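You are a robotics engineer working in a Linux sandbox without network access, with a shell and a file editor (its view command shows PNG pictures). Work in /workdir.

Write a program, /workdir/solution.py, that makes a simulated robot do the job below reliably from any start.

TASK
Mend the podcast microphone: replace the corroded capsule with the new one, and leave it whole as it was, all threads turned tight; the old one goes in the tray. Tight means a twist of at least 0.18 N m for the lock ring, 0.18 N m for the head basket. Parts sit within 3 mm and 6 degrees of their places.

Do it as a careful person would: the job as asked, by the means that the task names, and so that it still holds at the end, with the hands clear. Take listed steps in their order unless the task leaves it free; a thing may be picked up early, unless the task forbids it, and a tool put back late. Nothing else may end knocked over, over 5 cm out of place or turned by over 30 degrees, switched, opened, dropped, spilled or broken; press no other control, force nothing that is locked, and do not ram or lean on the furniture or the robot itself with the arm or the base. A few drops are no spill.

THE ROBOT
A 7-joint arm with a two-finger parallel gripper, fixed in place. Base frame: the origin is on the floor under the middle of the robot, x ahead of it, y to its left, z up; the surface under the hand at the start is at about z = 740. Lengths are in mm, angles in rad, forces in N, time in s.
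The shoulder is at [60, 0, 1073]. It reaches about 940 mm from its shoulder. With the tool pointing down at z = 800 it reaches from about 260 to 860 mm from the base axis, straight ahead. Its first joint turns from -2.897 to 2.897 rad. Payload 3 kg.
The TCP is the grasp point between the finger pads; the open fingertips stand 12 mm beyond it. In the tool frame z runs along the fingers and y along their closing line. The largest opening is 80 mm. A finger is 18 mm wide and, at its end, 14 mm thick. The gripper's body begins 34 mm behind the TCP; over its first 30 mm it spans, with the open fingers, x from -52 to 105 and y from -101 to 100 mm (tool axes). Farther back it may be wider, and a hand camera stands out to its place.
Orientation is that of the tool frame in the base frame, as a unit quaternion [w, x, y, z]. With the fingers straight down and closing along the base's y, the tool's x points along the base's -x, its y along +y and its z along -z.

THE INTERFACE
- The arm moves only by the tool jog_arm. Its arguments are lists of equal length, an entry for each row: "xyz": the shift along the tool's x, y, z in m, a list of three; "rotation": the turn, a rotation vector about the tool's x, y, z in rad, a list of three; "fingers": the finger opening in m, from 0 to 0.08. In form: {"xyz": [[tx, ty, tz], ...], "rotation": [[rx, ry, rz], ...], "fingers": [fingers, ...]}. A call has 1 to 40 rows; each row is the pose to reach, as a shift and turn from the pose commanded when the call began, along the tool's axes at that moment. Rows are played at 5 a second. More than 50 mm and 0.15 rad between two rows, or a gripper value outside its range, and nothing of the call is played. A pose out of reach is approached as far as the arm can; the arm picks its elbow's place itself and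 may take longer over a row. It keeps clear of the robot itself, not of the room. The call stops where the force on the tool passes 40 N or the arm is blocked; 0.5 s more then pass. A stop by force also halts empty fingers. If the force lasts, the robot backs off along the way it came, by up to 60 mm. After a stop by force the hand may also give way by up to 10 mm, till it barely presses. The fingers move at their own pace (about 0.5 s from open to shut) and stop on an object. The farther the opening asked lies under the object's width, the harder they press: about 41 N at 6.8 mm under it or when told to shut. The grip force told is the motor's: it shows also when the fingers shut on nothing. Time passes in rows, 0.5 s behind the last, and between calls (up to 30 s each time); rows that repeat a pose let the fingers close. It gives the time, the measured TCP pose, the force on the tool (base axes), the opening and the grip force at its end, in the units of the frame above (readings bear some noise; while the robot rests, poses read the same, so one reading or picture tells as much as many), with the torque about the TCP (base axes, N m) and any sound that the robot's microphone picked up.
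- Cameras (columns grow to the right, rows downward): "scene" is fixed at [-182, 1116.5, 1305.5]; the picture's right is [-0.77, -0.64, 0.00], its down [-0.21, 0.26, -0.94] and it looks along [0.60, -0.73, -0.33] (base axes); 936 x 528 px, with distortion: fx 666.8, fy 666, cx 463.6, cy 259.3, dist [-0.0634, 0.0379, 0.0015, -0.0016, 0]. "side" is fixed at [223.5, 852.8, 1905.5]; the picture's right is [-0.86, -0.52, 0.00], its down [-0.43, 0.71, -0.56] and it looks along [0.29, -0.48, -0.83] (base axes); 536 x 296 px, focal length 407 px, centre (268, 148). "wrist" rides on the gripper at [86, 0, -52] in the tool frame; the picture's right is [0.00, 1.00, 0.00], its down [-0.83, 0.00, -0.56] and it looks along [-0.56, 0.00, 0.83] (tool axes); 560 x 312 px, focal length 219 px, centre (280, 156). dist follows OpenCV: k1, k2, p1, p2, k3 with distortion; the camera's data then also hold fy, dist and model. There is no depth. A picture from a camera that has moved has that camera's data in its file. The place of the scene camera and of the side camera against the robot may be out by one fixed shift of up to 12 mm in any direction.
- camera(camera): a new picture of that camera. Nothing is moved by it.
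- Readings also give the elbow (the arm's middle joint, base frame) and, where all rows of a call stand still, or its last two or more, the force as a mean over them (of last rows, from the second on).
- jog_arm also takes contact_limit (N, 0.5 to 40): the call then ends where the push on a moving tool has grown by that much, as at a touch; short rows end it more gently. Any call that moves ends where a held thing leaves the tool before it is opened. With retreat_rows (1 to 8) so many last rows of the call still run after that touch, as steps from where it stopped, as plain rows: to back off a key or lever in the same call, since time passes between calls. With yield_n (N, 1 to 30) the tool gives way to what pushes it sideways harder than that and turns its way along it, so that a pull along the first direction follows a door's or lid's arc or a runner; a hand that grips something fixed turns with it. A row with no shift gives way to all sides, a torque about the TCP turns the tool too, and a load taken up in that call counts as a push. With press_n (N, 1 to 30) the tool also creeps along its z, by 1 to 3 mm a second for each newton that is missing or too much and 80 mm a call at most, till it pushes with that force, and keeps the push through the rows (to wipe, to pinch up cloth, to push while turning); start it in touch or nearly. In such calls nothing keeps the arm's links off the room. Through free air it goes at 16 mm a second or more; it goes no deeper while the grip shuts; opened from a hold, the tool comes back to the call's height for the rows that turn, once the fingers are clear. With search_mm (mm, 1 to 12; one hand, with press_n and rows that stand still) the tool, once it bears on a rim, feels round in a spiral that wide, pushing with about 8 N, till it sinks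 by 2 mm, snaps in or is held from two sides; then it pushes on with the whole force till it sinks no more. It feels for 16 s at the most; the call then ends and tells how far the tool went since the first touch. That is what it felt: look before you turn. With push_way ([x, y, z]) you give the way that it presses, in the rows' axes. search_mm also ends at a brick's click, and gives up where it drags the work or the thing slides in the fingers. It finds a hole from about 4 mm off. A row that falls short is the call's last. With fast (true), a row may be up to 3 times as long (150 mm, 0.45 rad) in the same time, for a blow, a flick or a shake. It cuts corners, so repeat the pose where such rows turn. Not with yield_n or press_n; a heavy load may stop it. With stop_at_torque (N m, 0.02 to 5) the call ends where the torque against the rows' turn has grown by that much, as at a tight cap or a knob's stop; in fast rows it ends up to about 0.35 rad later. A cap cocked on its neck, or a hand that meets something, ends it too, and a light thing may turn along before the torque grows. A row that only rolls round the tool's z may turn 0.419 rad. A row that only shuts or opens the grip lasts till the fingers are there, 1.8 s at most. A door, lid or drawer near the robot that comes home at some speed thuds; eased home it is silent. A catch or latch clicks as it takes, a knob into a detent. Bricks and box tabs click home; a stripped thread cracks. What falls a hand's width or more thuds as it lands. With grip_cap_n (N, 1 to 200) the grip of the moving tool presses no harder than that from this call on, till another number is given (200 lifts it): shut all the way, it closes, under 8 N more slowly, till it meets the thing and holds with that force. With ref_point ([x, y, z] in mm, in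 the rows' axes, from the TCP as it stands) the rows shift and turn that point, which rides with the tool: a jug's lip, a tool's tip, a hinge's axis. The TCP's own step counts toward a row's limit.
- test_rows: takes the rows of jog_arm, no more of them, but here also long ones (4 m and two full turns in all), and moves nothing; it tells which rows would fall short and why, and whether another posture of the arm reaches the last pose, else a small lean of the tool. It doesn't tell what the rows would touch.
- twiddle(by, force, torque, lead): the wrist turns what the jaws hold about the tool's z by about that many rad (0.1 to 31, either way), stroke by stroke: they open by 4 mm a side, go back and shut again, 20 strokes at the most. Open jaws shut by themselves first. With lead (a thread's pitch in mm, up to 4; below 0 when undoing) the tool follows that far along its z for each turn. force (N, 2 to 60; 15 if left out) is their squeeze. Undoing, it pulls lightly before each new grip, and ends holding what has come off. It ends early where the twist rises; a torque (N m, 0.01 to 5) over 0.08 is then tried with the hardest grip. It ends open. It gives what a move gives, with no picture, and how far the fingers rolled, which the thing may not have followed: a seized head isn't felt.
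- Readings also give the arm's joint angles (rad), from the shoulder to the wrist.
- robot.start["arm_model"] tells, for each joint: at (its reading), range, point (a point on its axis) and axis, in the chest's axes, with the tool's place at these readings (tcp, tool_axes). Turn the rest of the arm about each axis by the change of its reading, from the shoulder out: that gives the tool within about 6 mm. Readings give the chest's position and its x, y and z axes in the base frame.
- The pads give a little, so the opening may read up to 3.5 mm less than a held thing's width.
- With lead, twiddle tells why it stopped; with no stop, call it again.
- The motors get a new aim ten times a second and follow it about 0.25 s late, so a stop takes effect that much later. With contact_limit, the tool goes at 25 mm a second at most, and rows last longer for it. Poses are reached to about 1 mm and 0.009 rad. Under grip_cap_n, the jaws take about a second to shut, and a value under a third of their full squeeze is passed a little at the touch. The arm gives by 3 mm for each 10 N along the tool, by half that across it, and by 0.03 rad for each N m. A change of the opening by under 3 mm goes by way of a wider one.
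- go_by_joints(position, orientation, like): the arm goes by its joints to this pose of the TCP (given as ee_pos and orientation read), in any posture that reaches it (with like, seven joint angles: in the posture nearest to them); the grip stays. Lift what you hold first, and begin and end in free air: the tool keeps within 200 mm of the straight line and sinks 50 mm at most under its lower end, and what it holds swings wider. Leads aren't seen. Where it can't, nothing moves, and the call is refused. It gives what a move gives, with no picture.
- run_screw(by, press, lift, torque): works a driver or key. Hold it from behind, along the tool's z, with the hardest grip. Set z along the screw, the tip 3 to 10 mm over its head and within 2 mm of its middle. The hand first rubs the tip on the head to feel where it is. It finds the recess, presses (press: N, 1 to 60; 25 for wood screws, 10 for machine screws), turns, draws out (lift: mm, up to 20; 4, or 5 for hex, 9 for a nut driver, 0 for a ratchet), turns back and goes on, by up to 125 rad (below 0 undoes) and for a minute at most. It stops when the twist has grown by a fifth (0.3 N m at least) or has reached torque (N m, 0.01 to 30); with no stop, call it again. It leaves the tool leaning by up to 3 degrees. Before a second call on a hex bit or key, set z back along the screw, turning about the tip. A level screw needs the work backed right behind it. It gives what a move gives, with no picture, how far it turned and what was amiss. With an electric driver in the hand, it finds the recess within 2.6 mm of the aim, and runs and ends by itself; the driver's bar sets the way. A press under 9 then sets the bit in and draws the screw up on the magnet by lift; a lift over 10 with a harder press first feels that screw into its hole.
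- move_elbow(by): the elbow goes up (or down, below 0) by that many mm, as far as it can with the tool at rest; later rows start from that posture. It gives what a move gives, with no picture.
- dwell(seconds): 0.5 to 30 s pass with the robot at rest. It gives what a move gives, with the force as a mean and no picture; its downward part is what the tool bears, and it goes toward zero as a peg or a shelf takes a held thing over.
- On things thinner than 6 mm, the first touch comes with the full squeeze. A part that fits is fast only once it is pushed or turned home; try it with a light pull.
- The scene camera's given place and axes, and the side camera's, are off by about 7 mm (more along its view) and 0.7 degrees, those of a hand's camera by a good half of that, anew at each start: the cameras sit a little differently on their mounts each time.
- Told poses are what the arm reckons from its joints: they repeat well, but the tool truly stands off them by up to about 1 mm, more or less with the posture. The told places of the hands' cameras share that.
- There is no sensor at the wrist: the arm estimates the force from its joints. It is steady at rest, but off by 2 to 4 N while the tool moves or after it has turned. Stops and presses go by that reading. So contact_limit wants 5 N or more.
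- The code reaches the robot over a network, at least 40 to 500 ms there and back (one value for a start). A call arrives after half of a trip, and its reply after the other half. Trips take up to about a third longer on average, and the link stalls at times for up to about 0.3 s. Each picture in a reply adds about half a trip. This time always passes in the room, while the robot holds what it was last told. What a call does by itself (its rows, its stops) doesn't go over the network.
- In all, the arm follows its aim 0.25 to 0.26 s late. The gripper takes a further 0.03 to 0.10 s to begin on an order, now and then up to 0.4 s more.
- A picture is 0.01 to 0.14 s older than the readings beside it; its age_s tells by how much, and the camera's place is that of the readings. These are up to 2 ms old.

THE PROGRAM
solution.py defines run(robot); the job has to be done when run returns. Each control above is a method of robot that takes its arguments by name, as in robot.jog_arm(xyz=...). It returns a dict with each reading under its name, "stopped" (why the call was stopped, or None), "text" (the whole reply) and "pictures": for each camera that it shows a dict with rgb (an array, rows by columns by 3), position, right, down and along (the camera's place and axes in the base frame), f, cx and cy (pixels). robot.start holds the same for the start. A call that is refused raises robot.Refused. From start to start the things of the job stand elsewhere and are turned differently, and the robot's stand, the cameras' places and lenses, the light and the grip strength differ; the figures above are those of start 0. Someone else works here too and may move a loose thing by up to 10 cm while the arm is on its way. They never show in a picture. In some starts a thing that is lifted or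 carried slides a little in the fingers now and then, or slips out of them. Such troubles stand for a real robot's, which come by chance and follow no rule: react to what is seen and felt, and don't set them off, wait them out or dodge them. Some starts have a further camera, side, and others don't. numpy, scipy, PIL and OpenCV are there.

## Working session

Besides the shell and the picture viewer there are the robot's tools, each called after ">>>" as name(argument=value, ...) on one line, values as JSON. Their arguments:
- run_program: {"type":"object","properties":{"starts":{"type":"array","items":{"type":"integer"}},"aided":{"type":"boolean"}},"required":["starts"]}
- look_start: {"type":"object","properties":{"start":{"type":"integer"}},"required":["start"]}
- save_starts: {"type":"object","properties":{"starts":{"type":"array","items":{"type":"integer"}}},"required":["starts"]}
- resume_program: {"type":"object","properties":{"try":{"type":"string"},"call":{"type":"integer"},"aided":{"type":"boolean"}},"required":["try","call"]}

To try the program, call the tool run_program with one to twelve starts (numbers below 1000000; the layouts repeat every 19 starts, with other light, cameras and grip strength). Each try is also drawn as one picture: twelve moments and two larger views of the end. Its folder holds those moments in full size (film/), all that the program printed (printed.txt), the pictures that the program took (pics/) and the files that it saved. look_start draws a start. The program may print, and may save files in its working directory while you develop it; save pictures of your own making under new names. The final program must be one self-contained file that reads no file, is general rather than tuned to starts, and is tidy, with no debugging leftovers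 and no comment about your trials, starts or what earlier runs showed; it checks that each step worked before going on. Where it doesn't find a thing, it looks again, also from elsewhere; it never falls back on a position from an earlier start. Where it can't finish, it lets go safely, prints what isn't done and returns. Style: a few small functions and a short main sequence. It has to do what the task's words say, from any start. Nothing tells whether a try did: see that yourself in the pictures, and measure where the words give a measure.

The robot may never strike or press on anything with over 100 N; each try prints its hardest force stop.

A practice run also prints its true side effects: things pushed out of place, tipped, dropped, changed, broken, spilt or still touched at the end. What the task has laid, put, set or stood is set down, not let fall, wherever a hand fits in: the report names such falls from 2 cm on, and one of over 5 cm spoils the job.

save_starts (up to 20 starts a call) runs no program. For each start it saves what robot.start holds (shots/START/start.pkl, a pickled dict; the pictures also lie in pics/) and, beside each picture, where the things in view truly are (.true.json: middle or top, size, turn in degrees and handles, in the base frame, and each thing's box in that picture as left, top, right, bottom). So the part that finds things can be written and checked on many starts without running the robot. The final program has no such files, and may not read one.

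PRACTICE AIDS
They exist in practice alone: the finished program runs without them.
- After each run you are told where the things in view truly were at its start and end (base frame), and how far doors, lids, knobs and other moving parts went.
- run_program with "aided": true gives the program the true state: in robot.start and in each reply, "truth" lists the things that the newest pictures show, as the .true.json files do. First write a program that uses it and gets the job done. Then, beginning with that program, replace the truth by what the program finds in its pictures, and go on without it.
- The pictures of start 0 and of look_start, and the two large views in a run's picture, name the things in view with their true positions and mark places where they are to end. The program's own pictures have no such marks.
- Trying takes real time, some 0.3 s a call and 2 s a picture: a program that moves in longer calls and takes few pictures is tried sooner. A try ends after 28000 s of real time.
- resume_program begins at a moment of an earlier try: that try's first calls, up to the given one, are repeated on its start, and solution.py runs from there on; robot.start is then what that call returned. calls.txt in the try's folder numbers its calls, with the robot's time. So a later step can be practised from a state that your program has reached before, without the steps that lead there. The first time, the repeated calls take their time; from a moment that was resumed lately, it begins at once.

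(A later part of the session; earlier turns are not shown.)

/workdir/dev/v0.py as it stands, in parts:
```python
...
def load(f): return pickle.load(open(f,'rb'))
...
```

View /workdir/pics/m.png

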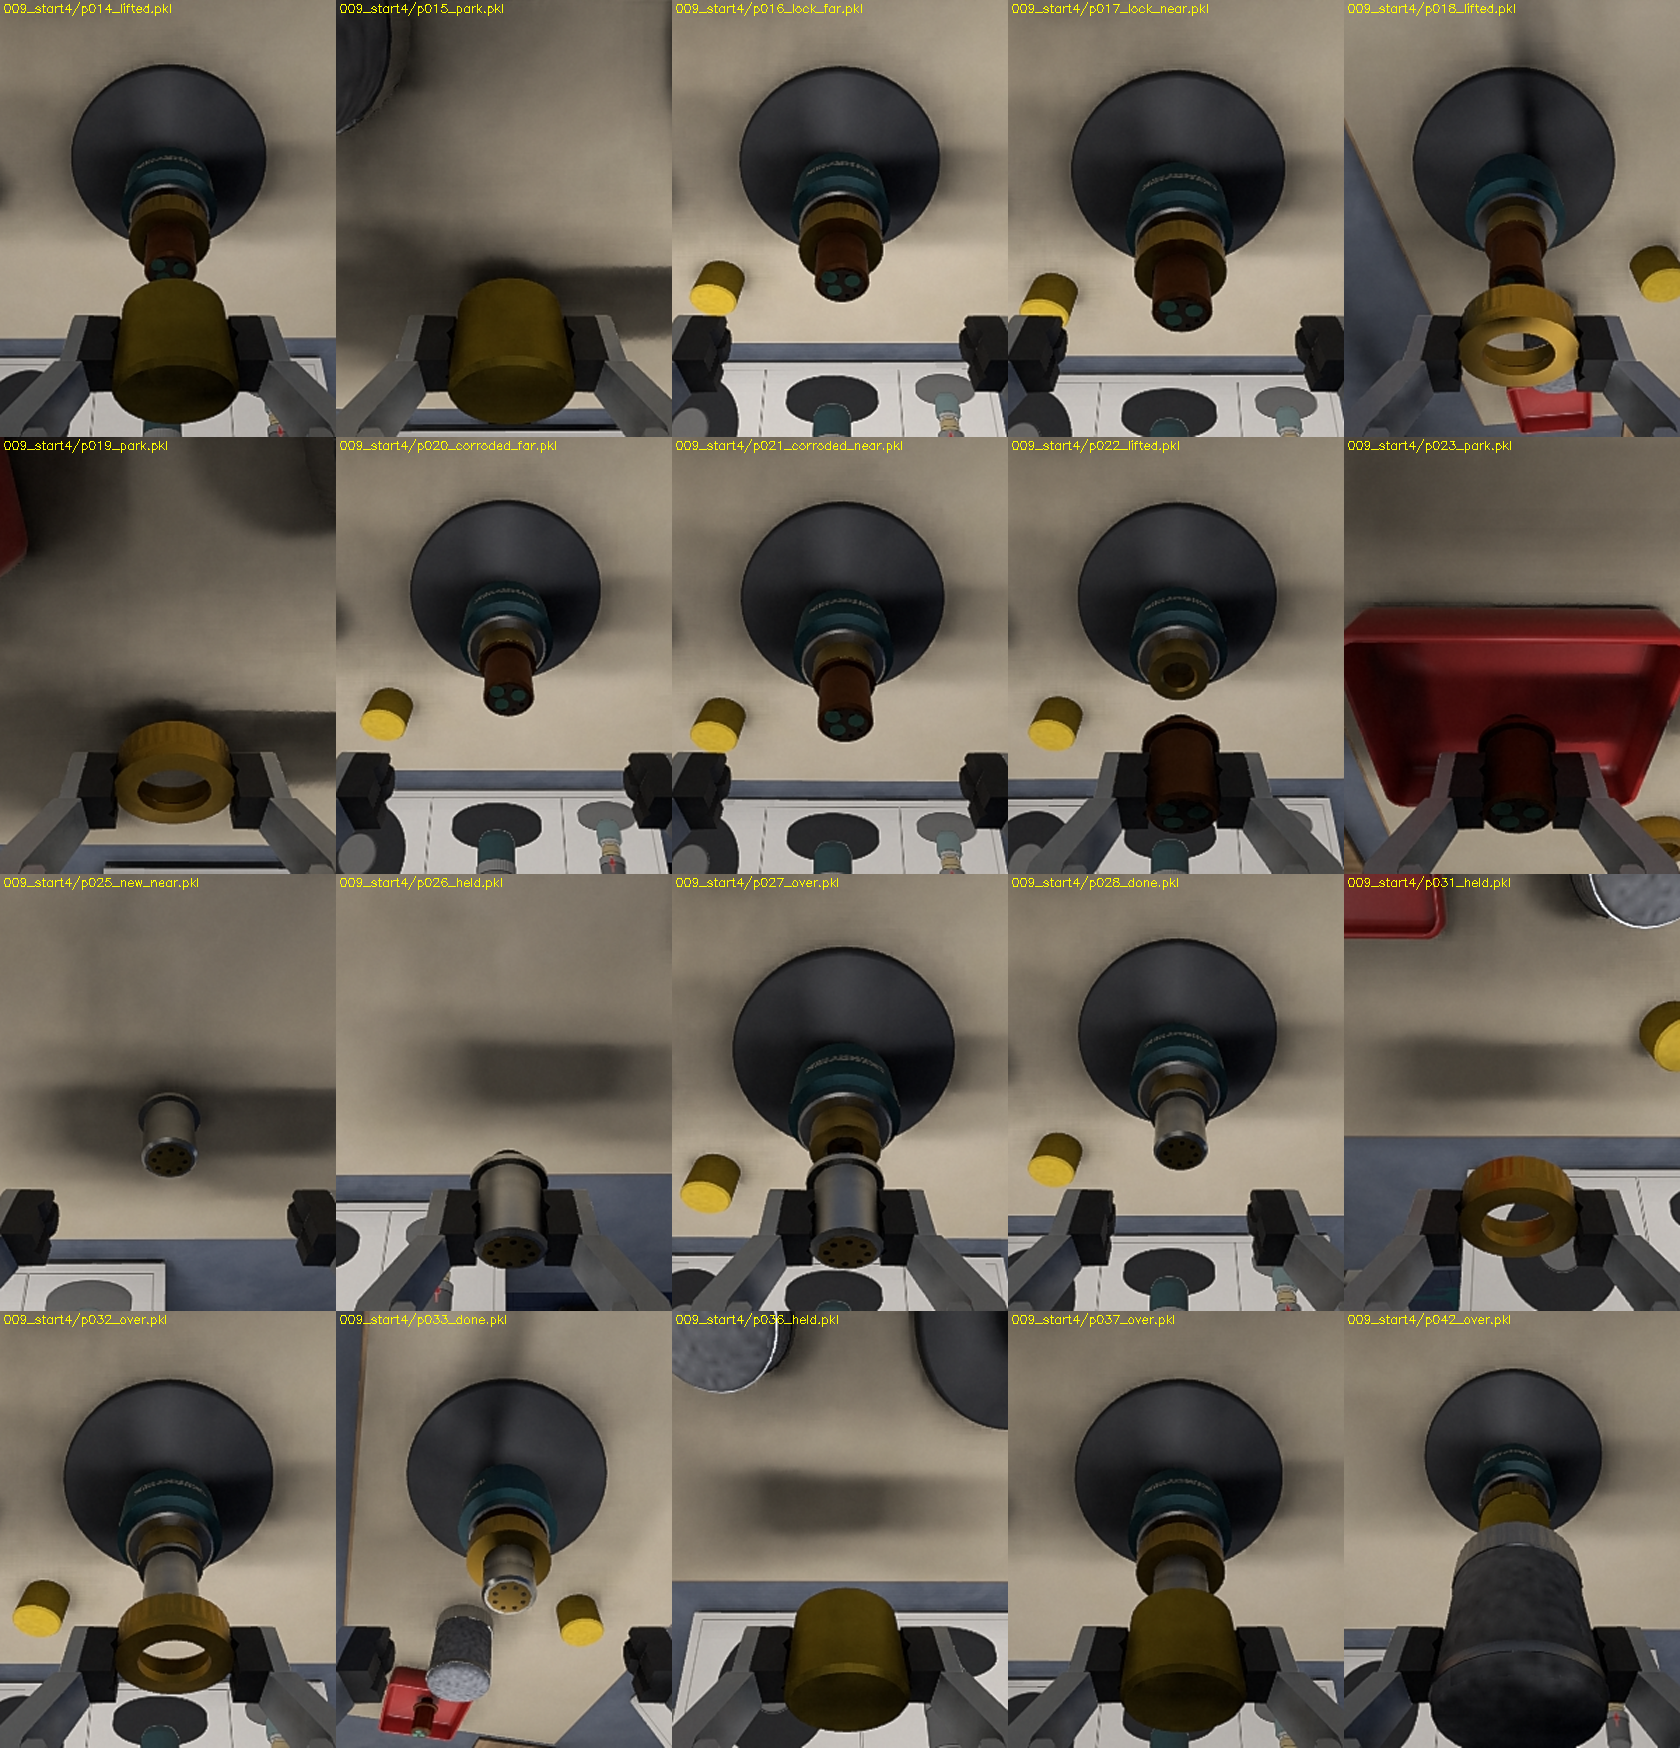

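```bash
cd /workdir; ls runs/01[0-4]*/*.txt; cut -c1-250 runs/012_start11/log.txt | head -50; echo; cut -c1-200 runs/009_start6/printed.txt | head -30; cat dev/e9.py; cat runs/014_start14/printed.txt | cut -c1-250 | tail -20
```

```text
runs/010_start1/calls.txt
runs/010_start1/log.txt
runs/010_start1/printed.txt
runs/011_start11/calls.txt
runs/011_start11/log.txt
runs/011_start11/printed.txt
runs/012_start11/calls.txt
runs/012_start11/log.txt
runs/012_start11/printed.txt
runs/013_start0/calls.txt
runs/013_start0/log.txt
runs/013_start0/printed.txt
runs/014_start14/calls.txt
runs/014_start14/printed.txt
first X
0 17 12: 0 35.8 ; 3 35.8 S7/1; 6 35.3 S-5/0; 9 35.5 ; 12 35.0 ; 15 35.3 ; 18 34.8 ; 21 35.5 S-8/0; 24 35.5 S-8/6; 27 35.8 S-7/1; 
0 31 12: 0 35.5 ; 3 35.5 ; 6 35.3 ; 9 35.0 ; 12 35.0 ; 15 35.0 ; 18 35.0 ; 21 35.3 ; 24 35.5 ; 27 35.5 ; 
4.5 17 12: 0 35.8 ; 3 35.5 S8/4; 6 36.0 ; 9 35.3 ; 12 35.0 ; 15 34.8 ; 18 34.8 ; 21 35.3 ; 24 35.5 S-7/3; 27 35.8 ; 
0 25 12: 0 35.8 ; 3 35.5 ; 6 35.5 ; 9 35.3 ; 12 35.0 ; 15 35.0 ; 18 35.0 ; 21 35.5 ; 24 35.5 ; 27 35.5 ; 
0 17 200: 0 35.5 ; 3 35.3 S7/X; 6 36.0 S8/X; 9 35.5 S-7/2; 12 34.6 ; 15 34.3 S-8/X; 18 34.6 S-7/2; 21 34.8 ; 24 35.0 S8/X; 27 35.0 S9/X; 
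0 31 200: 0 34.8 S8/X; 3 34.8 S8/X; 6 34.8 S8/X; 9 34.8 S7/X; 12 34.8 S7/X; 15 34.8 S8/X; 18 34.8 S8/X; 21 34.8 S7/X; 24 34.8 S8/X; 27 34.8 S8/X; 

twiddle 111.1 fingers rolled: -16.947
  MOVED head basket t 111.1 [630.0, 360.0, 846.0] [630. 360. 849.] 0 hand [629.8 359.5 862.5]
twiddle 129.1 fingers rolled: -3.142
twiddle 129.1 stopped: it has come off its thread and is still held
  MOVED head basket t 129.1 [630.0, 360.0, 849.0] [630. 360. 854.] 1 hand [630.4 360.1 868. ]
jog_arm 134.9 stopped in row 19: the held thing left the tool; the commanded pose is now the measured one
  SLID head basket t 134.9 [-0.7 -0.2 13.3] [ 37.5 -10.3 149.7] tilt 91 at [635.6 279.5 928.7] [662. 251. 779.]
  SLID head basket t 136.6 [ 37.5 -10.3 149.7] [-26.3 -38.5  31.1] tilt 91 at [639.6 210.  810. ] [662. 251. 779.]
  SLID head basket t 139.3 [-26.3 -38.5  31.1] [-26.9 -38.8  22.5] tilt 90 at [639.6 210.4 801.4] [662. 252. 779.]
  MOVED head basket t 140.7 [662.0, 252.0, 779.0] [673. 258. 779.] 90 hand [639.4 210.3 801.4]
  MOVED foam insert t 153.5 [630.0, 360.0, 853.0] [630. 360. 855.] 1 hand [630.1 359.8 856.3]
  MOVED foam insert t 163.1 [730.0, 260.0, 768.0] [730. 248. 769.] 4 hand [730.1 259.8 770.4]
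  MOVED foam insert t 164.5 [730.0, 248.0, 769.0] [730. 247. 888.] 4 hand [729.9 259.4 889.8]
  MOVED foam insert t 166.3 [730.0, 247.0, 888.0] [630. 338. 888.] 4 hand [629.9 359.7 889.5]
  MOVED foam insert t 167.6 [630.0, 338.0, 888.0] [630. 338. 874.] 3 hand [630.4 360.1 874.9]
  MOVED foam insert t 169.6 [630.0, 338.0, 874.0] [631. 340. 860.] 52 hand [631.8 359.1 847.1]
twiddle 177.8 fingers rolled: 0.0
twiddle 177.8 stopped: the jaws are shut, and hold nothing
  MOVED foam insert t 179.7 [630.0, 338.0, 859.0] [630. 339. 899.] 55 hand [631.  355.3 885.5]
  SLID lock ring t 179.7 [ 0.5  4.5 12.9] [ 1.1  4.6 52.5] tilt 0 at [631.  355.3 885.5] [630. 360. 833.]
  MOVED foam insert t 182.1 [631.0, 339.0, 899.0] [741. 144. 900.] 54 hand [741.1 160.2 886.2]
  SLID lock ring t 182.1 [ 1.1  4.6 52.5] [110.1 200.6  52.4] tilt 0 at [741.1 160.2 886.2] [630. 360. 833.]
  MOVED foam insert t 183.5 [741.0, 144.0, 900.0] [739. 144. 791.] 55 hand [739.7 159.8 778.1]
  SLID lock ring t 183.5 [110.1 200.6  52.4] [109.  200.7 -54.3] tilt 0 at [739.7 159.8 778.1] [630. 360. 833.]
  MOVED foam insert t 186.2 [739.0, 144.0, 791.0] [740. 145. 780.] 55 hand [740.2 160.6 766.4]
  MOVED foam insert t 187.5 [740.0, 145.0, 780.0] [740. 157. 768.] 0 hand [740.2 160.6 766.5]
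  MOVED lock ring t 198.9 [630.0, 360.0, 833.0] [630. 361. 871.] 0 hand [628.6 360.7 891.7]
  MOVED podcast microphone t 198.9 [630.0, 360.0, 793.0] [630. 361. 832.] 0 hand [628.6 360.7 891.7]
jog_arm 202.2 stopped in row 9: the held thing left the tool; the commanded pose is now the measured one
  MOVED foam insert t 202.2 [740.0, 157.0, 768.0] [773. 129. 768.] 0 hand [632.8  69.4 903. ]
def run(robot):
    a=Arm(robot); a.log=lambda t:None
    for x in (-0.1,-0.7):
        r=robot.test_rows(xyz=[[0,0,0.05],[x,0,0.1]],rotation=[[0,0,0],[0,0,-3.5]],fingers=[0.08]*2); print({k:v for k,v in r.items() if k not in('truth',)})
    a.move([400,-60,950],np.pi/2,fingers=40)
    for pitch in (0,-25,-35,-50,45,58,70,82):
        t=np.radians(pitch); need=max(12,104*np.sin(-t)-34*np.cos(t),52*np.sin(t)-34*np.cos(t))
        a.move([400,-60,860],np.pi/2,t); a.move([400,-60,740+need+14],np.pi/2,t,contact_limit=12)
        for i in range(2): a.move([400,-60,745],np.pi/2,t,step=1.5,contact_limit=7)
        print(pitch,round(a.p[2]-740,1),round(need,1),a.last['joint angles'],(a.last['stopped'] or '')[:30],'out of reach' in a.last['text'])
        a.move([400,-60,860],np.pi/2,t)
{'stopped': None, 'text': 'every row is in reach', 'every row is in reach': '', 'pictures': {}}
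{'stopped': None, 'text': 'would fall short: row 2 (row 2: the arm is stretched; short by 301.0 mm and 1.501 rad; no clear posture reaches the last pose from here)', 'would fall short': 'row 2 (row 2: the arm is stretched; short by 301.0 mm and 1.501
0 26.1 12 [0.34, 0.318, -0.297, 2.766, 0.92, 0.112, -2.428] stopped in row 3: the force on False
-25 28.7 13.1 [1.758, -0.51, -2.243, 2.763, -0.061, 0.265, -2.018] stopped in row 3: the force on False
-35 29.1 31.8 [1.607, -0.632, -2.187, 2.709, -0.014, 0.4, -2.149] stopped in row 3: the force on False
-50 40.2 57.8 [1.466, -0.784, -2.15, 2.616, 0.028, 0.634, -2.248] stopped in row 4: the force on False
45 28.7 12.7 [0.511, 0.368, -0.412, 2.663, -1.246, 0.672, -0.25] stopped in row 3: the force on False
58 27.9 26.1 [0.552, 0.466, -0.318, 2.592, -1.192, 0.916, -0.175] stopped in row 3: the force on False
70 33.5 37.2 [0.588, 0.557, -0.258, 2.524, -1.143, 1.127, -0.136] stopped in row 3: the force on False
82 45.0 46.8 [0.628, 0.646, -0.227, 2.457, -1.098, 1.328, -0.108] stopped in row 3: the force on False
```

```bash
cd /workdir; python3 - <<'E'
import json,glob
for s in range(19):
    T={}
    for f in glob.glob(f'shots/{s}/pics/*.true.json'):
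        t=json.load(open(f)); t=t.get('things',t) if isinstance(t,dict) else t
        for x in t: T[x['name']]=x
    print(s,T['head basket']['centre'],T.get('new capsule',{}).get('centre'),T.get('tray',{}).get('top'))
    if s in(8,):
        for k,v in T.items(): print('   ',v)
E
```

```text
0 [530.0, 310.0, 846.0] [514.0, 475.0, 772.0] [530.0, 20.0, 758.0]
1 [680.0, 260.0, 846.0] [628.0, 509.0, 772.0] [680.0, -30.0, 758.0]
2 [680.0, 310.0, 846.0] [736.0, 451.0, 772.0] [680.0, 20.0, 758.0]
3 [630.0, 360.0, 846.0] [682.0, 613.0, 772.0] [630.0, 70.0, 758.0]
4 [530.0, 360.0, 846.0] [609.0, 540.0, 772.0] [530.0, 70.0, 758.0]
5 [530.0, 310.0, 846.0] [550.0, 641.0, 772.0] [530.0, 20.0, 758.0]
6 [630.0, 360.0, 846.0] [668.0, 489.0, 772.0] [630.0, 70.0, 758.0]
7 [580.0, 260.0, 846.0] [648.0, 495.0, 772.0] [580.0, -30.0, 758.0]
8 [530.0, 310.0, 846.0] [507.0, 718.0, 753.0] [530.0, 20.0, 758.0]
    {'name': 'new capsule', 'centre': [507.0, 718.0, 753.0], 'size': [28.0, 28.0, 36.0], 'yaw': 5.0, 'tilt': 97, 'foot_top_z': [731.0, 774.0], 'box': [347, 392, 371, 417]}
    {'name': 'head basket', 'centre': [530.0, 310.0, 846.0], 'size': [52.0, 52.0, 64.0], 'yaw': -90.0, 'tilt': 0, 'foot_top_z': [814.0, 878.0], 'box': [443, 224, 470, 263]}
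    {'name': 'tray', 'top': [530.0, 20.0, 758.0], 'size': [100.0, 80.0], 'yaw': -90.0}
    {'name': 'red scrap tray', 'centre': [530.0, 20.0, 765.0], 'size': [110.0, 90.0, 22.0], 'yaw': -90.0, 'tilt': 0, 'foot_top_z': [754.0, 776.0], 'box': [481, 215, 531, 243]}
    {'name': 'podcast microphone', 'centre': [530.0, 310.0, 793.0], 'size': [128.0, 128.0, 79.0], 'yaw': -90.0, 'tilt': 0, 'foot_top_z': [754.0, 833.0], 'box': [425, 258, 489, 300]}
9 [530.0, 410.0, 846.0] [516.0, 619.0, 772.0] [530.0, 120.0, 758.0]
10 [530.0, 260.0, 846.0] [594.0, 565.0, 772.0] [530.0, -30.0, 758.0]
11 [530.0, 360.0, 846.0] [506.0, 532.0, 772.0] [530.0, 70.0, 758.0]
12 [580.0, 410.0, 846.0] [547.0, 549.0, 772.0] [580.0, 120.0, 758.0]
13 [545.0, 488.0, 846.0] [252.0, 699.0, 772.0] [750.0, 283.0, 758.0]
14 [530.0, 210.0, 846.0] [541.0, 563.0, 772.0] [530.0, -80.0, 758.0]
15 [530.0, 360.0, 846.0] [570.0, 553.0, 772.0] [530.0, 70.0, 758.0]
16 [615.0, 417.0, 846.0] [340.0, 727.0, 753.0] [820.0, 212.0, 758.0]
17 [680.0, 210.0, 846.0] [735.0, 577.0, 772.0] [680.0, -80.0, 758.0]
18 [530.0, 310.0, 846.0] [569.0, 529.0, 772.0] [530.0, 20.0, 758.0]
```

```bash
cd /workdir; cut -c1-260 runs/010_start1/log.txt | sed 's/stopped in//' | head -50
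```

```text
back t38 [679.2, 259.9, 860.0] y-75 j7 1.73 F [0.6, 0.1, -0.8] Tz -0.03 w 61.9 [([680.0, 260.0, 846.0], -90.0, 0), ([680.0, 260.0, 793.0], -90.0, 0)]  
grip t39 [680.3, 260.0, 859.9] y-75 j7 1.73 F [3.9, 1.2, -1.9] Tz 0.08 w 47.9 [([680.0, 260.0, 846.0], -90.0, 0), ([680.0, 260.0, 793.0], -90.0, 0)]  
roll t43 [681.5, 259.3, 861.1] y212 j7 -2.85 F [1.7, 1.2, 0.4] Tz -0.15 w 47.9 [([680.0, 260.0, 847.0], -163.0, 0), ([680.0, 260.0, 793.0], -90.0, 0)]  
back t54 [680.1, 260.1, 860.6] y-75 j7 1.72 F [1.0, 0.8, -1.0] Tz 0.02 w 62.2 [([680.0, 260.0, 847.0], -163.0, 0), ([680.0, 260.0, 793.0], -90.0, 0)]  
grip t56 [680.4, 260.1, 860.7] y-75 j7 1.72 F [1.2, 1.0, -0.9] Tz -0.06 w 49.6 [([680.0, 260.0, 847.0], -163.0, 0), ([680.0, 260.0, 793.0], -90.0, 0)]  
roll t60 [681.4, 259.9, 861.4] y212 j7 -2.84 F [2.0, 0.4, -0.9] Tz -0.09 w 49.6 [([680.0, 260.0, 848.0], 124.0, 0), ([680.0, 260.0, 793.0], -90.0, 0)]  
back t71 [680.0, 260.2, 861.5] y-75 j7 1.74 F [0.4, 1.0, -1.4] Tz -0.02 w 61.5 [([680.0, 260.0, 848.0], 124.0, 0), ([680.0, 260.0, 793.0], -90.0, 0)]  
grip t73 [680.2, 260.2, 861.5] y-75 j7 1.74 F [0.3, 0.9, -1.0] Tz -0.01 w 48.6 [([680.0, 260.0, 848.0], 124.0, 0), ([680.0, 260.0, 793.0], -90.0, 0)]  
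roll t77 [681.3, 260.1, 862.6] y212 j7 -2.85 F [1.8, -0.4, -3.0] Tz -0.19 w 48.6 [([680.0, 260.0, 849.0], 50.0, 0), ([680.0, 260.0, 793.0], -90.0, 0)]  
roll t92 [680.9, 258.2, 863.7] y109 j7 -1.19 F [-1.0, -3.1, -1.5] Tz -0.1 w 49.6 [([680.0, 260.0, 849.0], -126.0, 0), ([680.0, 260.0, 793.0], -90.0, 0)]  
fine t93 [681.1, 258.4, 863.7] y121 j7 -1.38 F [2.2, -3.1, -0.4] Tz 0.01 w 49.6 [([680.0, 260.0, 849.0], -114.0, 0), ([680.0, 260.0, 793.0], -90.0, 0)]  
fine t94 [681.3, 258.5, 863.8] y132 j7 -1.56 F [2.8, -2.8, 0.9] Tz 0.08 w 49.6 [([680.0, 260.0, 849.0], -103.0, 0), ([680.0, 260.0, 793.0], -90.0, 0)]  
fine t95 [681.4, 258.7, 863.5] y144 j7 -1.75 F [2.4, -3.6, 0.6] Tz -0.03 w 49.6 [([680.0, 260.0, 849.0], -91.0, 0), ([680.0, 260.0, 793.0], -90.0, 0)]  
fine t96 [681.1, 259.3, 863.9] y155 j7 -1.92 F [2.4, 0.3, 0.6] Tz 0.0 w 49.6 [([679.0, 260.0, 849.0], -80.0, 0), ([680.0, 260.0, 793.0], -90.0, 0)]  
fine t97 [681.0, 259.5, 863.9] y166 j7 -2.10 F [2.8, -0.1, 1.2] Tz -0.13 w 49.6 [([679.0, 260.0, 849.0], -69.0, 1), ([680.0, 260.0, 793.0], -90.0, 0)]  
fine t97 [681.2, 259.8, 863.8] y178 j7 -2.30 F [3.9, -0.9, -0.2] Tz 0.11 w 49.6 [([679.0, 260.0, 849.0], -57.0, 1), ([680.0, 260.0, 793.0], -90.0, 0)]  
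fine t98 [681.0, 259.8, 863.7] y189 j7 -2.48 F [2.1, -1.7, 1.5] Tz -0.02 w 49.6 [([679.0, 260.0, 849.0], -46.0, 1), ([680.0, 260.0, 793.0], -90.0, 0)]  
fine t99 [680.8, 260.2, 863.8] y201 j7 -2.67 F [3.5, 0.2, 0.7] Tz 0.0 w 49.6 [([679.0, 260.0, 849.0], -34.0, 1), ([680.0, 260.0, 793.0], -90.0, 0)]  
fine t100 [680.7, 260.1, 863.7] y212 j7 -2.85 F [3.1, 0.9, 0.1] Tz 0.08 w 49.6 [([679.0, 260.0, 849.0], -23.0, 0), ([680.0, 260.0, 793.0], -90.0, 0)]  
pull t101 [680.7, 260.1, 863.9] y212 j7 -2.85 F [3.9, 1.1, -1.6] Tz 0.02 w 49.6 [([679.0, 260.0, 850.0], -23.0, 1), ([680.0, 260.0, 793.0], -90.0, 0)]  
pull t102 [680.8, 260.0, 865.0] y212 j7 -2.86 F [2.8, 1.4, -1.9] Tz -0.03 w 49.6 [([679.0, 260.0, 850.0], -23.0, 0), ([680.0, 260.0, 793.0], -90.0, 0)]  
pull t103 [680.2, 259.9, 865.7] y212 j7 -2.85 F [2.6, -0.7, -2.2] Tz -0.04 w 49.6 [([679.0, 260.0, 851.0], -23.0, 1), ([680.0, 260.0, 793.0], -90.0, 0)]  
pull t104 [679.6, 260.0, 866.5] y212 j7 -2.86 F [0.3, -0.5, -1.5] Tz 0.02 w 49.6 [([678.0, 260.0, 852.0], -23.0, 1), ([680.0, 260.0, 793.0], -90.0, 0)]  
touch t109 [681.1, 259.6, 863.8] y212 j7 -2.85 F [6.6, 0.1, -2.8] Tz 0.08 w 49.6 [([680.0, 260.0, 849.0], -23.0, 0), ([680.0, 260.0, 793.0], -90.0, 0)]  row 7: the force on the tool changed by as much a 
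roll t113 [680.0, 260.0, 862.9] y-75 j7 1.71 F [1.7, 0.8, -2.0] Tz 0.05 w 49.6 [([680.0, 260.0, 848.0], 51.0, 0), ([680.0, 260.0, 793.0], -90.0, 0)]  
grip t126 [680.3, 259.2, 862.7] y212 j7 -2.85 F [1.9, -1.2, 0.3] Tz -0.07 w 48.6 [([680.0, 260.0, 848.0], 51.0, 0), ([680.0, 260.0, 793.0], -90.0, 0)]  
roll t130 [680.2, 258.9, 861.7] y-75 j7 1.72 F [4.9, -0.4, -0.2] Tz 0.15 w 48.6 [([680.0, 260.0, 848.0], 124.0, 0), ([680.0, 260.0, 793.0], -90.0, 0)]  
grip t143 [680.7, 259.2, 862.7] y212 j7 -2.86 F [-1.1, -3.5, 2.7] Tz 0.01 w 49.6 [([680.0, 260.0, 848.0], 124.0, 0), ([680.0, 260.0, 793.0], -90.0, 0)]  
roll t147 [680.1, 259.2, 861.6] y-75 j7 1.71 F [2.6, -4.3, 0.1] Tz 0.2 w 49.6 [([680.0, 260.0, 847.0], -163.0, 0), ([680.0, 260.0, 793.0], -90.0, 0)]  
grip t160 [680.5, 259.2, 862.0] y212 j7 -2.86 F [2.0, -2.0, -0.5] Tz 0.08 w 47.9 [([680.0, 260.0, 847.0], -163.0, 0), ([680.0, 260.0, 793.0], -90.0, 0)]  
roll t163 [680.2, 259.0, 861.1] y28 j7 0.08 F [3.8, -2.9, 1.4] Tz 0.04 w 47.9 [([680.0, 260.0, 846.0], 13.0, 0), ([680.0, 260.0, 793.0], -90.0, 0)]  
tight t170 [680.1, 259.2, 861.0] y-9 j7 0.66 F [-0.2, -0.7, -0.5] Tz -0.06 w 47.9 [([680.0, 260.0, 846.0], -24.0, 0), ([680.0, 260.0, 793.0], -90.0, 0)]  row 24: the torque grew by the amount asked; the  
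again t171 [680.1, 259.2, 861.0] y-9 j7 0.66 F [0.0, 0.3, 0.1] Tz -0.01 w 47.9 [([680.0, 260.0, 846.0], -24.0, 0), ([680.0, 260.0, 793.0], -90.0, 0)]  row 3: the torque grew by the amount asked; the c 
```

```bash
mkdir -p /workdir/src; cd /workdir/src; cat > a_vision.py <<'E'
"""Replace the corroded capsule of a podcast microphone.

Every part is a solid of revolution, found by matching its outline in wrist pictures.
Lengths are in mm and angles in rad, in the base frame unless said otherwise.
"""
from collections import namedtuple

import cv2
import numpy as np
from scipy.spatial.transform import Rotation

UP = np.array([0.0, 0.0, 1.0])

# Profiles: (radius, height) from the bottom up, about a part's middle or the body's foot.
BODY = [(64, 0), (64, 11), (20, 21), (25.5, 30), (25.5, 59.7), (20.6, 60), (20.6, 66),
        (14.4, 67), (14.4, 79), (8.5, 79)]
CAPSULE = [(6.3, -18), (6.3, -8), (14, -8), (14, -6), (11, -6), (11, 16.6), (9.6, 18)]
RING = [(15.3, -6), (19, -6), (19, 6), (11.4, 6)]
FOAM = [(11.7, -14), (18, -14), (18, 12.4), (16.4, 14)]
BASKET = [(21.5, -32), (26, -32), (26, -18), (25, -18), (25.3, 24), (24, 28.3), (17, 32)]

Pose = namedtuple("Pose", "centre axis")


# ---------------------------------------------------------------- seeing

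def unit(v):
    return v / np.maximum(np.linalg.norm(v, axis=-1, keepdims=True), 1e-9)


def sample(image, pixels):
    """Image values at a two-dimensional array of pixel places; zero outside the image."""
    return cv2.remap(image, pixels.astype(np.float32), None, cv2.INTER_LINEAR)


def outline(profiles, pose, eye):
    """Points and tangents of the rims and flanks that can be seen from eye."""
    to_eye = eye - pose.centre
    side = unit(np.cross(pose.axis, to_eye))
    frame = np.array([np.cross(side, pose.axis), side, pose.axis])
    eye = frame @ to_eye
    rows = []
    for profile in profiles:
        for r, z in profile:
            a = np.linspace(0, 2 * np.pi, int(12 + 1.6 * r), endpoint=False)
            rows.append(np.c_[r * np.cos(a), r * np.sin(a), z + 0 * a, -np.sin(a), np.cos(a), 0 * a])
        for (r0, z0), (r1, z1) in zip(profile, profile[1:]):
            slope = (r1 - r0) / max(z1 - z0, 1e-6)
            cos = (r0 + slope * (eye[2] - z0)) / eye[0]
            if z1 - z0 > 3 and abs(cos) < 1:
                rise = np.arange(1.0, z1 - z0, 2.0)[:, None]
                for sin in np.sqrt(1 - cos ** 2) * np.array([-1, 1]):
                    way = np.array([slope * cos, slope * sin, 1])
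                    rows.append(np.c_[[r0 * cos, r0 * sin, z0] + rise * way, way + 0 * rise])
    points, tangents = np.hsplit(np.vstack(rows), 2)
    rays = points[:, None] + unit(eye - points)[:, None] * np.geomspace(0.5, 130, 36)[:, None]
    radii = np.hypot(rays[..., 0], rays[..., 1])
    inside = [radii < np.interp(rays[..., 2], p[:, 1], p[:, 0], 0, 0) - 0.05 for p in profiles]
    seen = ~np.any(inside, axis=(0, 2))
    return pose.centre + points[seen] @ frame, tangents[seen] @ frame


class View:
    """A wrist picture. mount, shared by all views, is the camera's error: a shift and a turn."""

    def __init__(self, picture, mount):
        self.picture, self.mount = picture, mount
        self.told = np.array([picture[k] for k in ("right", "down", "along")])
        rgb = cv2.GaussianBlur(picture["rgb"].astype(np.float32), (0, 0), 0.7)
        self.rgb = rgb * np.float32(170 / max(np.percentile(rgb, 90), 10))
        log = np.log(rgb + 4)
        self.tint = np.dstack([log[..., 0] - log[..., 1], log[..., 1] - log[..., 2], log[..., 1]])
        gy, gx = np.gradient(np.sqrt(self.rgb + 10), axis=(0, 1))
        grain = np.dstack([t.sum(2) for t in (gx * gx - gy * gy, 2 * gx * gy, gx * gx + gy * gy)])
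        grain = cv2.GaussianBlur(grain, (0, 0), 0.7)
        self.grain = grain / (grain[..., 2:] + 0.1)

    @property
    def eye(self):
        return self.picture["position"] + self.mount[:3] @ self.told

    def project(self, points):
        q = (points - self.eye) @ self.told.T @ Rotation.from_rotvec(self.mount[3:]).as_matrix()
        return q[..., :2] / np.maximum(q[..., 2:], 1) * self.picture["f"] + [self.picture["cx"], self.picture["cy"]]

    def shows(self, pixels, share=1.0):
        """Which pixels lie in the picture, or in that share of it that is farthest from the fingers."""
        rows, columns = self.rgb.shape[:2]
        return ((pixels > 3) & (pixels < [columns - 4, rows * share - 4])).all(-1)

    def contour(self, profiles, pose):
        points, tangents = outline(profiles, pose, self.eye)
        pixels = self.project(points)
        return points, pixels, unit(self.project(points + 0.5 * tangents) - pixels)[:, ::-1] * [1, -1]

    def likeness(self, profiles, axis, centres):
        """How well the picture's edges run along the outline, for each of some nearby centres."""
        middle = centres.mean(0)
        points, _, (nx, ny) = (lambda p, q, n: (p, q, n.T))(*self.contour(profiles, Pose(middle, axis)))
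        grain = sample(self.grain, self.project(points - middle + centres[:, None]))
        return (grain[..., 0] @ (nx * nx - ny * ny) + grain[..., 1] @ (2 * nx * ny)) / len(points)

    def misfit(self, profiles, pose, reach):
        """Pixels from the outline to the nearest edges, their weights, and their
        derivatives by a shift and turn of the pose and of the mount."""
        points, pixels, normals = self.contour(profiles, pose)
        steps = np.arange(-reach - 0.75, reach + 0.8, 0.25)
        lines = pixels[:, None] + steps[:, None] * normals[:, None]
        colours = sum(sample(self.rgb, lines + k * normals[:, None, ::-1] * [1, -1]) for k in (-1, 0, 1)) / 3
        slopes, steps = np.linalg.norm(colours[:, 6:] - colours[:, :-6], axis=2), steps[4:-4]
        peaks = slopes[:, 1:-1] * (slopes[:, 1:-1] >= np.maximum(slopes[:, 2:], slopes[:, :-2]))
        best = (peaks * np.exp(-0.5 * (steps / reach) ** 2)).argmax(1)
        strength = peaks[np.arange(len(best)), best] ** 2
        by_shift = ((self.project(points[:, None] + 0.1 * np.eye(3)) - pixels[:, None]) * normals[:, None]).sum(2) / 0.1
        derivatives = np.c_[by_shift, np.cross(points - pose.centre, by_shift),
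                            -by_shift @ self.told.T, np.cross(by_shift, points - self.eye) @ self.told.T]
        return steps[best], self.shows(pixels) * strength / (strength + 100), derivatives


def refine(views, profiles, pose, slack, axes=np.eye(3), reaches=(4, 3, 2, 2, 1.5)):
    """Pull a pose onto the edges; returns it with the share of its outline that the edges bear out.

    slack tells how far it may shift along and turn about axes; six further values free the mount.
    """
    scale = np.diag(np.r_[slack, np.zeros(12 - len(slack))])
    scale[:6] = np.kron(np.eye(2), axes) @ scale[:6]
    total = np.zeros(12)
    for reach in reaches:
        gaps, weights, derivatives = map(np.concatenate, zip(*(v.misfit(profiles, pose, reach) for v in views)))
        derivatives, step = derivatives @ scale, np.zeros(12)
        for width in reach * np.array([1, 0.5, 0.3, 0.3]):
            trust = weights / (1 + ((gaps - derivatives @ step) / width) ** 2)
            weighted = derivatives.T * trust / 4
            step = np.linalg.solve(weighted @ derivatives + np.eye(12), weighted @ gaps - total)
        total += step
        change = scale @ step
        pose = Pose(pose.centre + change[:3], unit(pose.axis + np.cross(change[3:6], pose.axis)))
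        views[0].mount += change[6:]
    return pose, np.mean(weights * np.exp(-0.5 * ((gaps - derivatives @ step) / 0.7) ** 2))


def matches(views, profiles, guesses):
    """Poses that suit the views, the best first. guesses are pairs of an axis and many centres."""
    found = []
    for axis, centres in guesses:
        patches = np.round((centres - centres.mean(0)) / 70) @ [1, 1e2, 1e4]
        for patch in np.unique(patches):
            near = centres[patches == patch]
            seeing = [v for v in views if len(views) < 4 or v.shows(v.project(near.mean(0)), 0.68)]
            if seeing:
                scores = sum(v.likeness(profiles, axis, near) for v in seeing) / (len(seeing) + 0.3)
                found.append((scores.max(), Pose(near[scores.argmax()], axis)))
    return sorted(found, key=lambda item: -item[0])
E
cat > ../dev/u.py <<'E'
import sys,pickle,glob,time; sys.path.insert(0,'/workdir/src')
import numpy as np, cv2
np.set_printoptions(suppress=True,precision=2,linewidth=200)
def load(f): return pickle.load(open(f,'rb'))
def draw(v,shapes,sc=3,crop=None,gam=.7,text=''):
    im=(255*np.clip(v.picture['rgb']/max(60,np.percentile(v.picture['rgb'],98)),0,1)**gam).astype('uint8')[...,::-1]
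    im=cv2.resize(im,None,fx=sc,fy=sc,interpolation=cv2.INTER_CUBIC)
    for (prof,pose),col in zip(shapes,[(0,0,255),(0,255,0),(255,0,0)]*5):
        for p in v.contour(prof,pose)[1]: cv2.circle(im,tuple(np.clip(np.round((p+.5)*sc-.5),-9999,9999).astype(int).tolist()),1 if sc>2 else 0,col,-1)
    if crop is not None:
        c,h=crop; im=cv2.getRectSubPix(im,(2*h*sc,2*h*sc),tuple((np.clip(v.project(c),0,[559,311])*sc).tolist()))
    cv2.putText(im,text,(2,12),0,.42,(255,255,0),1)
    return im
def sheet(ims,cols,name='m'):
    ims=list(ims)
    while len(ims)%cols: ims.append(ims[0]*0)
    cv2.imwrite(f'/workdir/pics/{name}.png',np.vstack([np.hstack(ims[i:i+cols]) for i in range(0,len(ims),cols)]))
E
cat > ../dev/t3.py <<'E'
from u import *
from a_vision import *
import json
shape=[np.array(BODY,float),np.array(BASKET,float)+[0,92]]
g=np.mgrid[100:900:5,-400:900:5].reshape(2,-1).T.astype(float); r=np.hypot(g[:,0]-60,g[:,1]); g=g[(r>300)&(r<800)]
for s in range(0,38,2):
    r=load(f'../shots/{s}/start.pkl'); v=View(r['pictures']['wrist'],np.zeros(6))
    t=json.load(open(glob.glob(f'../shots/{s}/pics/*scene*.true.json')[0])); t=t.get('things',t) if isinstance(t,dict) else t
    tr=np.r_[[x for x in t if x['name']=='head basket'][0]['centre'][:2],754]
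    c=np.c_[g,g[:,0]*0+750]; c=c[v.shows(v.project(c),.68)]; t0=time.time()
    m=matches([v],shape,[(UP,c)])
    o=[refine([v],shape,p,[10,10,10,0,0,0]) for _,p in m[:3]]
    print(s,v.project(tr).round(),[(round(sc,2),round(q[1],2),int(np.linalg.norm(q[0].centre-tr))) for (sc,p),q in zip(m,o)],round(time.time()-t0,1))
E
cd ../dev; python3 t3.py | sed 's/np.float64//g'
```

```text
0 [260. 157.] [((0.51), (0.66), 6), ((0.35), (0.44), 16), ((0.17), (0.34), 488)] 1.1
2 [260. 195.] [((0.57), (0.72), 10), ((0.27), (0.44), 8), ((0.19), (0.32), 282)] 1.0
4 [314. 152.] [((0.52), (0.7), 6), ((0.42), (0.7), 6), ((0.15), (0.27), 486)] 1.0
6 [515. 133.] [((0.39), (0.47), 7), ((0.19), (0.25), 536), ((0.19), (0.26), 541)] 0.9
8 [441. 151.] [((0.55), (0.69), 9), ((0.33), (0.47), 13), ((0.2), (0.24), 24)] 0.9
10 [368. 142.] [((0.52), (0.67), 10), ((0.46), (0.66), 9), ((0.2), (0.21), 40)] 1.1
12 [279. 267.] [((0.18), (0.3), 510), ((0.16), (0.3), 510), ((0.15), (0.19), 305)] 0.5
14 [270. 137.] [((0.52), (0.62), 3), ((0.3), (0.62), 3), ((0.16), (0.2), 36)] 1.0
16 [384. 162.] [((0.6), (0.77), 7), ((0.35), (0.45), 16), ((0.19), (0.21), 43)] 0.9
18 [237. 198.] [((0.52), (0.67), 7), ((0.25), (0.67), 8), ((0.23), (0.26), 42)] 0.8
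20 [331. 185.] [((0.49), (0.6), 12), ((0.19), (0.23), 47), ((0.17), (0.28), 277)] 1.2
22 [546. 133.] [((0.19), (0.23), 10), ((0.15), (0.27), 536), ((0.15), (0.27), 472)] 0.9
24 [238. 202.] [((0.55), (0.71), 11), ((0.51), (0.71), 11), ((0.21), (0.24), 56)] 0.8
26 [246. 159.] [((0.53), (0.7), 8), ((0.18), (0.32), 18), ((0.14), (0.18), 266)] 1.1
28 [296. 228.] [((0.14), (0.26), 466), ((0.13), (0.27), 467), ((0.09), (0.21), 442)] 0.8
30 [277. 240.] [((0.12), (0.22), 458), ((0.12), (0.2), 456), ((0.1), (0.23), 460)] 0.7
32 [482. 121.] [((0.46), (0.58), 7), ((0.44), (0.57), 7), ((0.41), (0.57), 6)] 1.0
34 [398. 140.] [((0.56), (0.74), 7), ((0.29), (0.48), 15), ((0.19), (0.32), 266)] 1.1
36 [221. 233.] [((0.15), (0.24), 542), ((0.12), (0.28), 206), ((0.12), (0.24), 607)] 1.0
```

```bash
cd /workdir/src; cat > b_arm.py <<'E'


# ---------------------------------------------------------------- moving

Hand = namedtuple("Hand", "tcp yaw lean")
TABLE = 740.0
CAMERA, SIGHT = np.array([86.0, 0.0, -52.0]), np.array([-0.56, 0.0, 0.83])


class Setback(Exception):
    """Something didn't go as planned; the step may look again and retry."""


def heading(v):
    return np.arctan2(v[1], v[0])


def towards(angle):
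    return np.array([np.cos(angle), np.sin(angle), 0.0])


def attitude(yaw, lean):
    """Tool axes: fingers down and the camera looking towards yaw; a positive lean raises the camera."""
    return Rotation.from_euler("ZY", [yaw, lean]).as_matrix() * [-1, 1, -1]


def raised(hand, by):
    return hand._replace(tcp=hand.tcp + by * UP)


def aimed(point, distance, yaw, lean=0.0):
    """The hand whose camera looks at point from that far."""
    return Hand(point - attitude(yaw, lean) @ (CAMERA + distance * SIGHT), yaw, lean)


class Arm:
    def __init__(self, robot):
        self.robot, self.state, self.opening = robot, robot.start, 80.0
        self.shoulder = np.add(robot.start["chest position"], robot.start["arm_model"]["point"][0])

    @property
    def tcp(self):
        return np.array(self.state["ee_pos"], float)

    @property
    def axes(self):
        return Rotation.from_quat(np.roll(self.state["orientation"], -1)).as_matrix()

    @property
    def hand(self):
        axes = self.axes
        return Hand(self.tcp, heading(axes[:, 1]) - np.pi / 2, np.arctan2(axes[2, 0], -axes[2, 2]))

    def bearing(self, point):
        return heading(point - self.shoulder)

    def radius(self, points):
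        return np.linalg.norm((points - self.shoulder)[..., :2], axis=-1)

    def twist(self, hand):
        """Yaw against the arm's bearing, counted within the range of the last joint."""
        return (hand.yaw - self.bearing(hand.tcp) + 2.35) % (2 * np.pi) - 2.35

    def reaches(self, hand):
        along = attitude(hand.yaw, hand.lean)[:, 2]
        flange = hand.tcp - 207 * along - self.shoulder
        wrist = np.hypot(flange @ along, np.linalg.norm(np.cross(flange, along)) - 88)
        return 240 < wrist < 712 and -1.8 < self.twist(hand) < 3.4

    def jog(self, shifts, turns, **options):
        """Play rows; False if they were stopped."""
        self.state = self.robot.jog_arm(xyz=(shifts / 1000).tolist(), rotation=np.array(turns).tolist(),
                                        fingers=[self.opening / 1000] * len(shifts), **options)
        if "left the tool" in (self.state["stopped"] or ""):
            raise Setback("it slipped out of the fingers")
        return not self.state["stopped"]

    def move(self, goal, step=40.0, **options):
        """Go straight to goal by at most step a row; False if stopped on the way."""
        start = self.hand
        turn = self.bearing(goal.tcp) + self.twist(goal) - self.bearing(start.tcp) - self.twist(start)
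        shift, tilt = goal.tcp - start.tcp, goal.lean - start.lean
        count = int(max(np.linalg.norm(shift) / step, np.hypot(turn, tilt) / 0.13)) + 1
        shares = np.r_[np.arange(1, count + 1) / count, 1]
        for chunk in np.array_split(shares, max(count // 40, int(np.hypot(turn, tilt) / 2.8)) + 1):
            turns = [self.axes.T @ attitude(start.yaw + s * turn, start.lean + s * tilt) for s in chunk]
            shifts = (start.tcp + chunk[:, None] * shift - self.tcp) @ self.axes
            if not self.jog(shifts, Rotation.from_matrix(turns).as_rotvec(), **options):
                return False
        return True

    def go(self, goal, step=40.0, within=6.0, **options):
        """Move through free air, and correct till the hand is that near to goal."""
        for _ in range(3):
            self.move(goal, step, **options)
            miss = np.linalg.norm((self.tcp - goal.tcp) * [1, 1, 0.5])
            if miss < within:
                return
        if miss > 3:
            raise Setback("the hand couldn't get where it was sent")

    def roll(self, angle, advance=0.0, step=0.3, **options):
        """Turn about the tool's axis, clockwise seen from above; False if stopped."""
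        shares = np.linspace(0, 1, int(abs(angle) / step) + 2)[1:, None]
        return self.jog(shares * advance * UP, shares * angle * UP, **options)

    def fingers(self, opening, squeeze=200):
        self.opening = min(opening, 80.0)
        self.jog(np.zeros((3, 3)), np.zeros((3, 3)), grip_cap_n=squeeze)
        return self.state["gripper_width"]
E
cat > ../dev/e10.py <<'E'
import sys,pickle
def things(r):
    t=r.get('truth',[])
    if isinstance(t,dict): t=t.get('things',t)
    return {x['name']:x for x in t}
def run(robot):
    sys.stdout=open('log.txt','w',buffering=1)
    a=Arm(robot); T=things(robot.start); n=[0]
    def pic(tag):
        r=robot.camera(camera='wrist'); T.update(things(r)); r['T']=dict(T); r['last']={k:v for k,v in a.state.items() if k!='pictures'}; n[0]+=1
        pickle.dump(r,open(f'p{n[0]:03d}_{tag}.pkl','wb')); print(tag,a.state['time_s'],a.tcp,np.round(a.hand[1:],2),a.state['joint angles'],a.state['elbow'],'out of reach' in a.state['text'],a.state['stopped'])
    S=a.shoulder*[1,1,0]
    a.go(Hand(S+towards(.5)*400+UP*1080,.5,0)); pic('sweep')
    m=np.r_[T['head basket']['centre'][:2],754.]; b=a.bearing(m)
    for tw,lean in ((-1.5,0),(-1.5,-.6),(0,0),(1.6,.5),(1.6,-.6),(1.6,0),(3.1,0)):
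        a.go(Hand(m+UP*172+towards(b+tw)*lean*120,b+tw,lean),within=1.5); pic('cal')
    for r,z,ds in ((400,1060,(-.6,0,.6)),(660,1020,(.55,.2,-.15,-.5))):
        for d in ds:
            a.go(Hand(S+towards(b+d)*r+UP*z,b+d,0)); pic('survey')
    c=np.array(T['new capsule']['centre']); b=a.bearing(c)
    for tw in (-.8,.8):
        for lean in (0,-.15,-.3,-.45):
            h=aimed(c,200/np.cos(.6-lean),b+tw,lean)
            if a.reaches(h): a.go(h,within=1.5); pic('look'); break
    if T['new capsule']['tilt']<10:
        for lean in np.arange(0,1,.05):
            h=Hand(c+6*UP-5*attitude(b+np.pi,lean)[:,2],b+np.pi,lean)
            if a.reaches(h): break
        a.go(Hand(S+towards(b)*680+UP*930,b+np.pi,0))
        a.go(raised(h,140)); pic('high'); a.go(raised(h,45),within=.5); pic('hover'); a.go(h,8,within=.5); pic('at'); print(h)
        print(a.fingers(0,30)); a.go(raised(h,140),12); pic('held')
        h=Hand(m+UP*175,a.bearing(m)+np.pi/2,lean); a.go(h,15,within=.5); pic('over')
E
cd ..; cat src/a_vision.py src/b_arm.py dev/e10.py > solution.py
```

```text
(no output)
```

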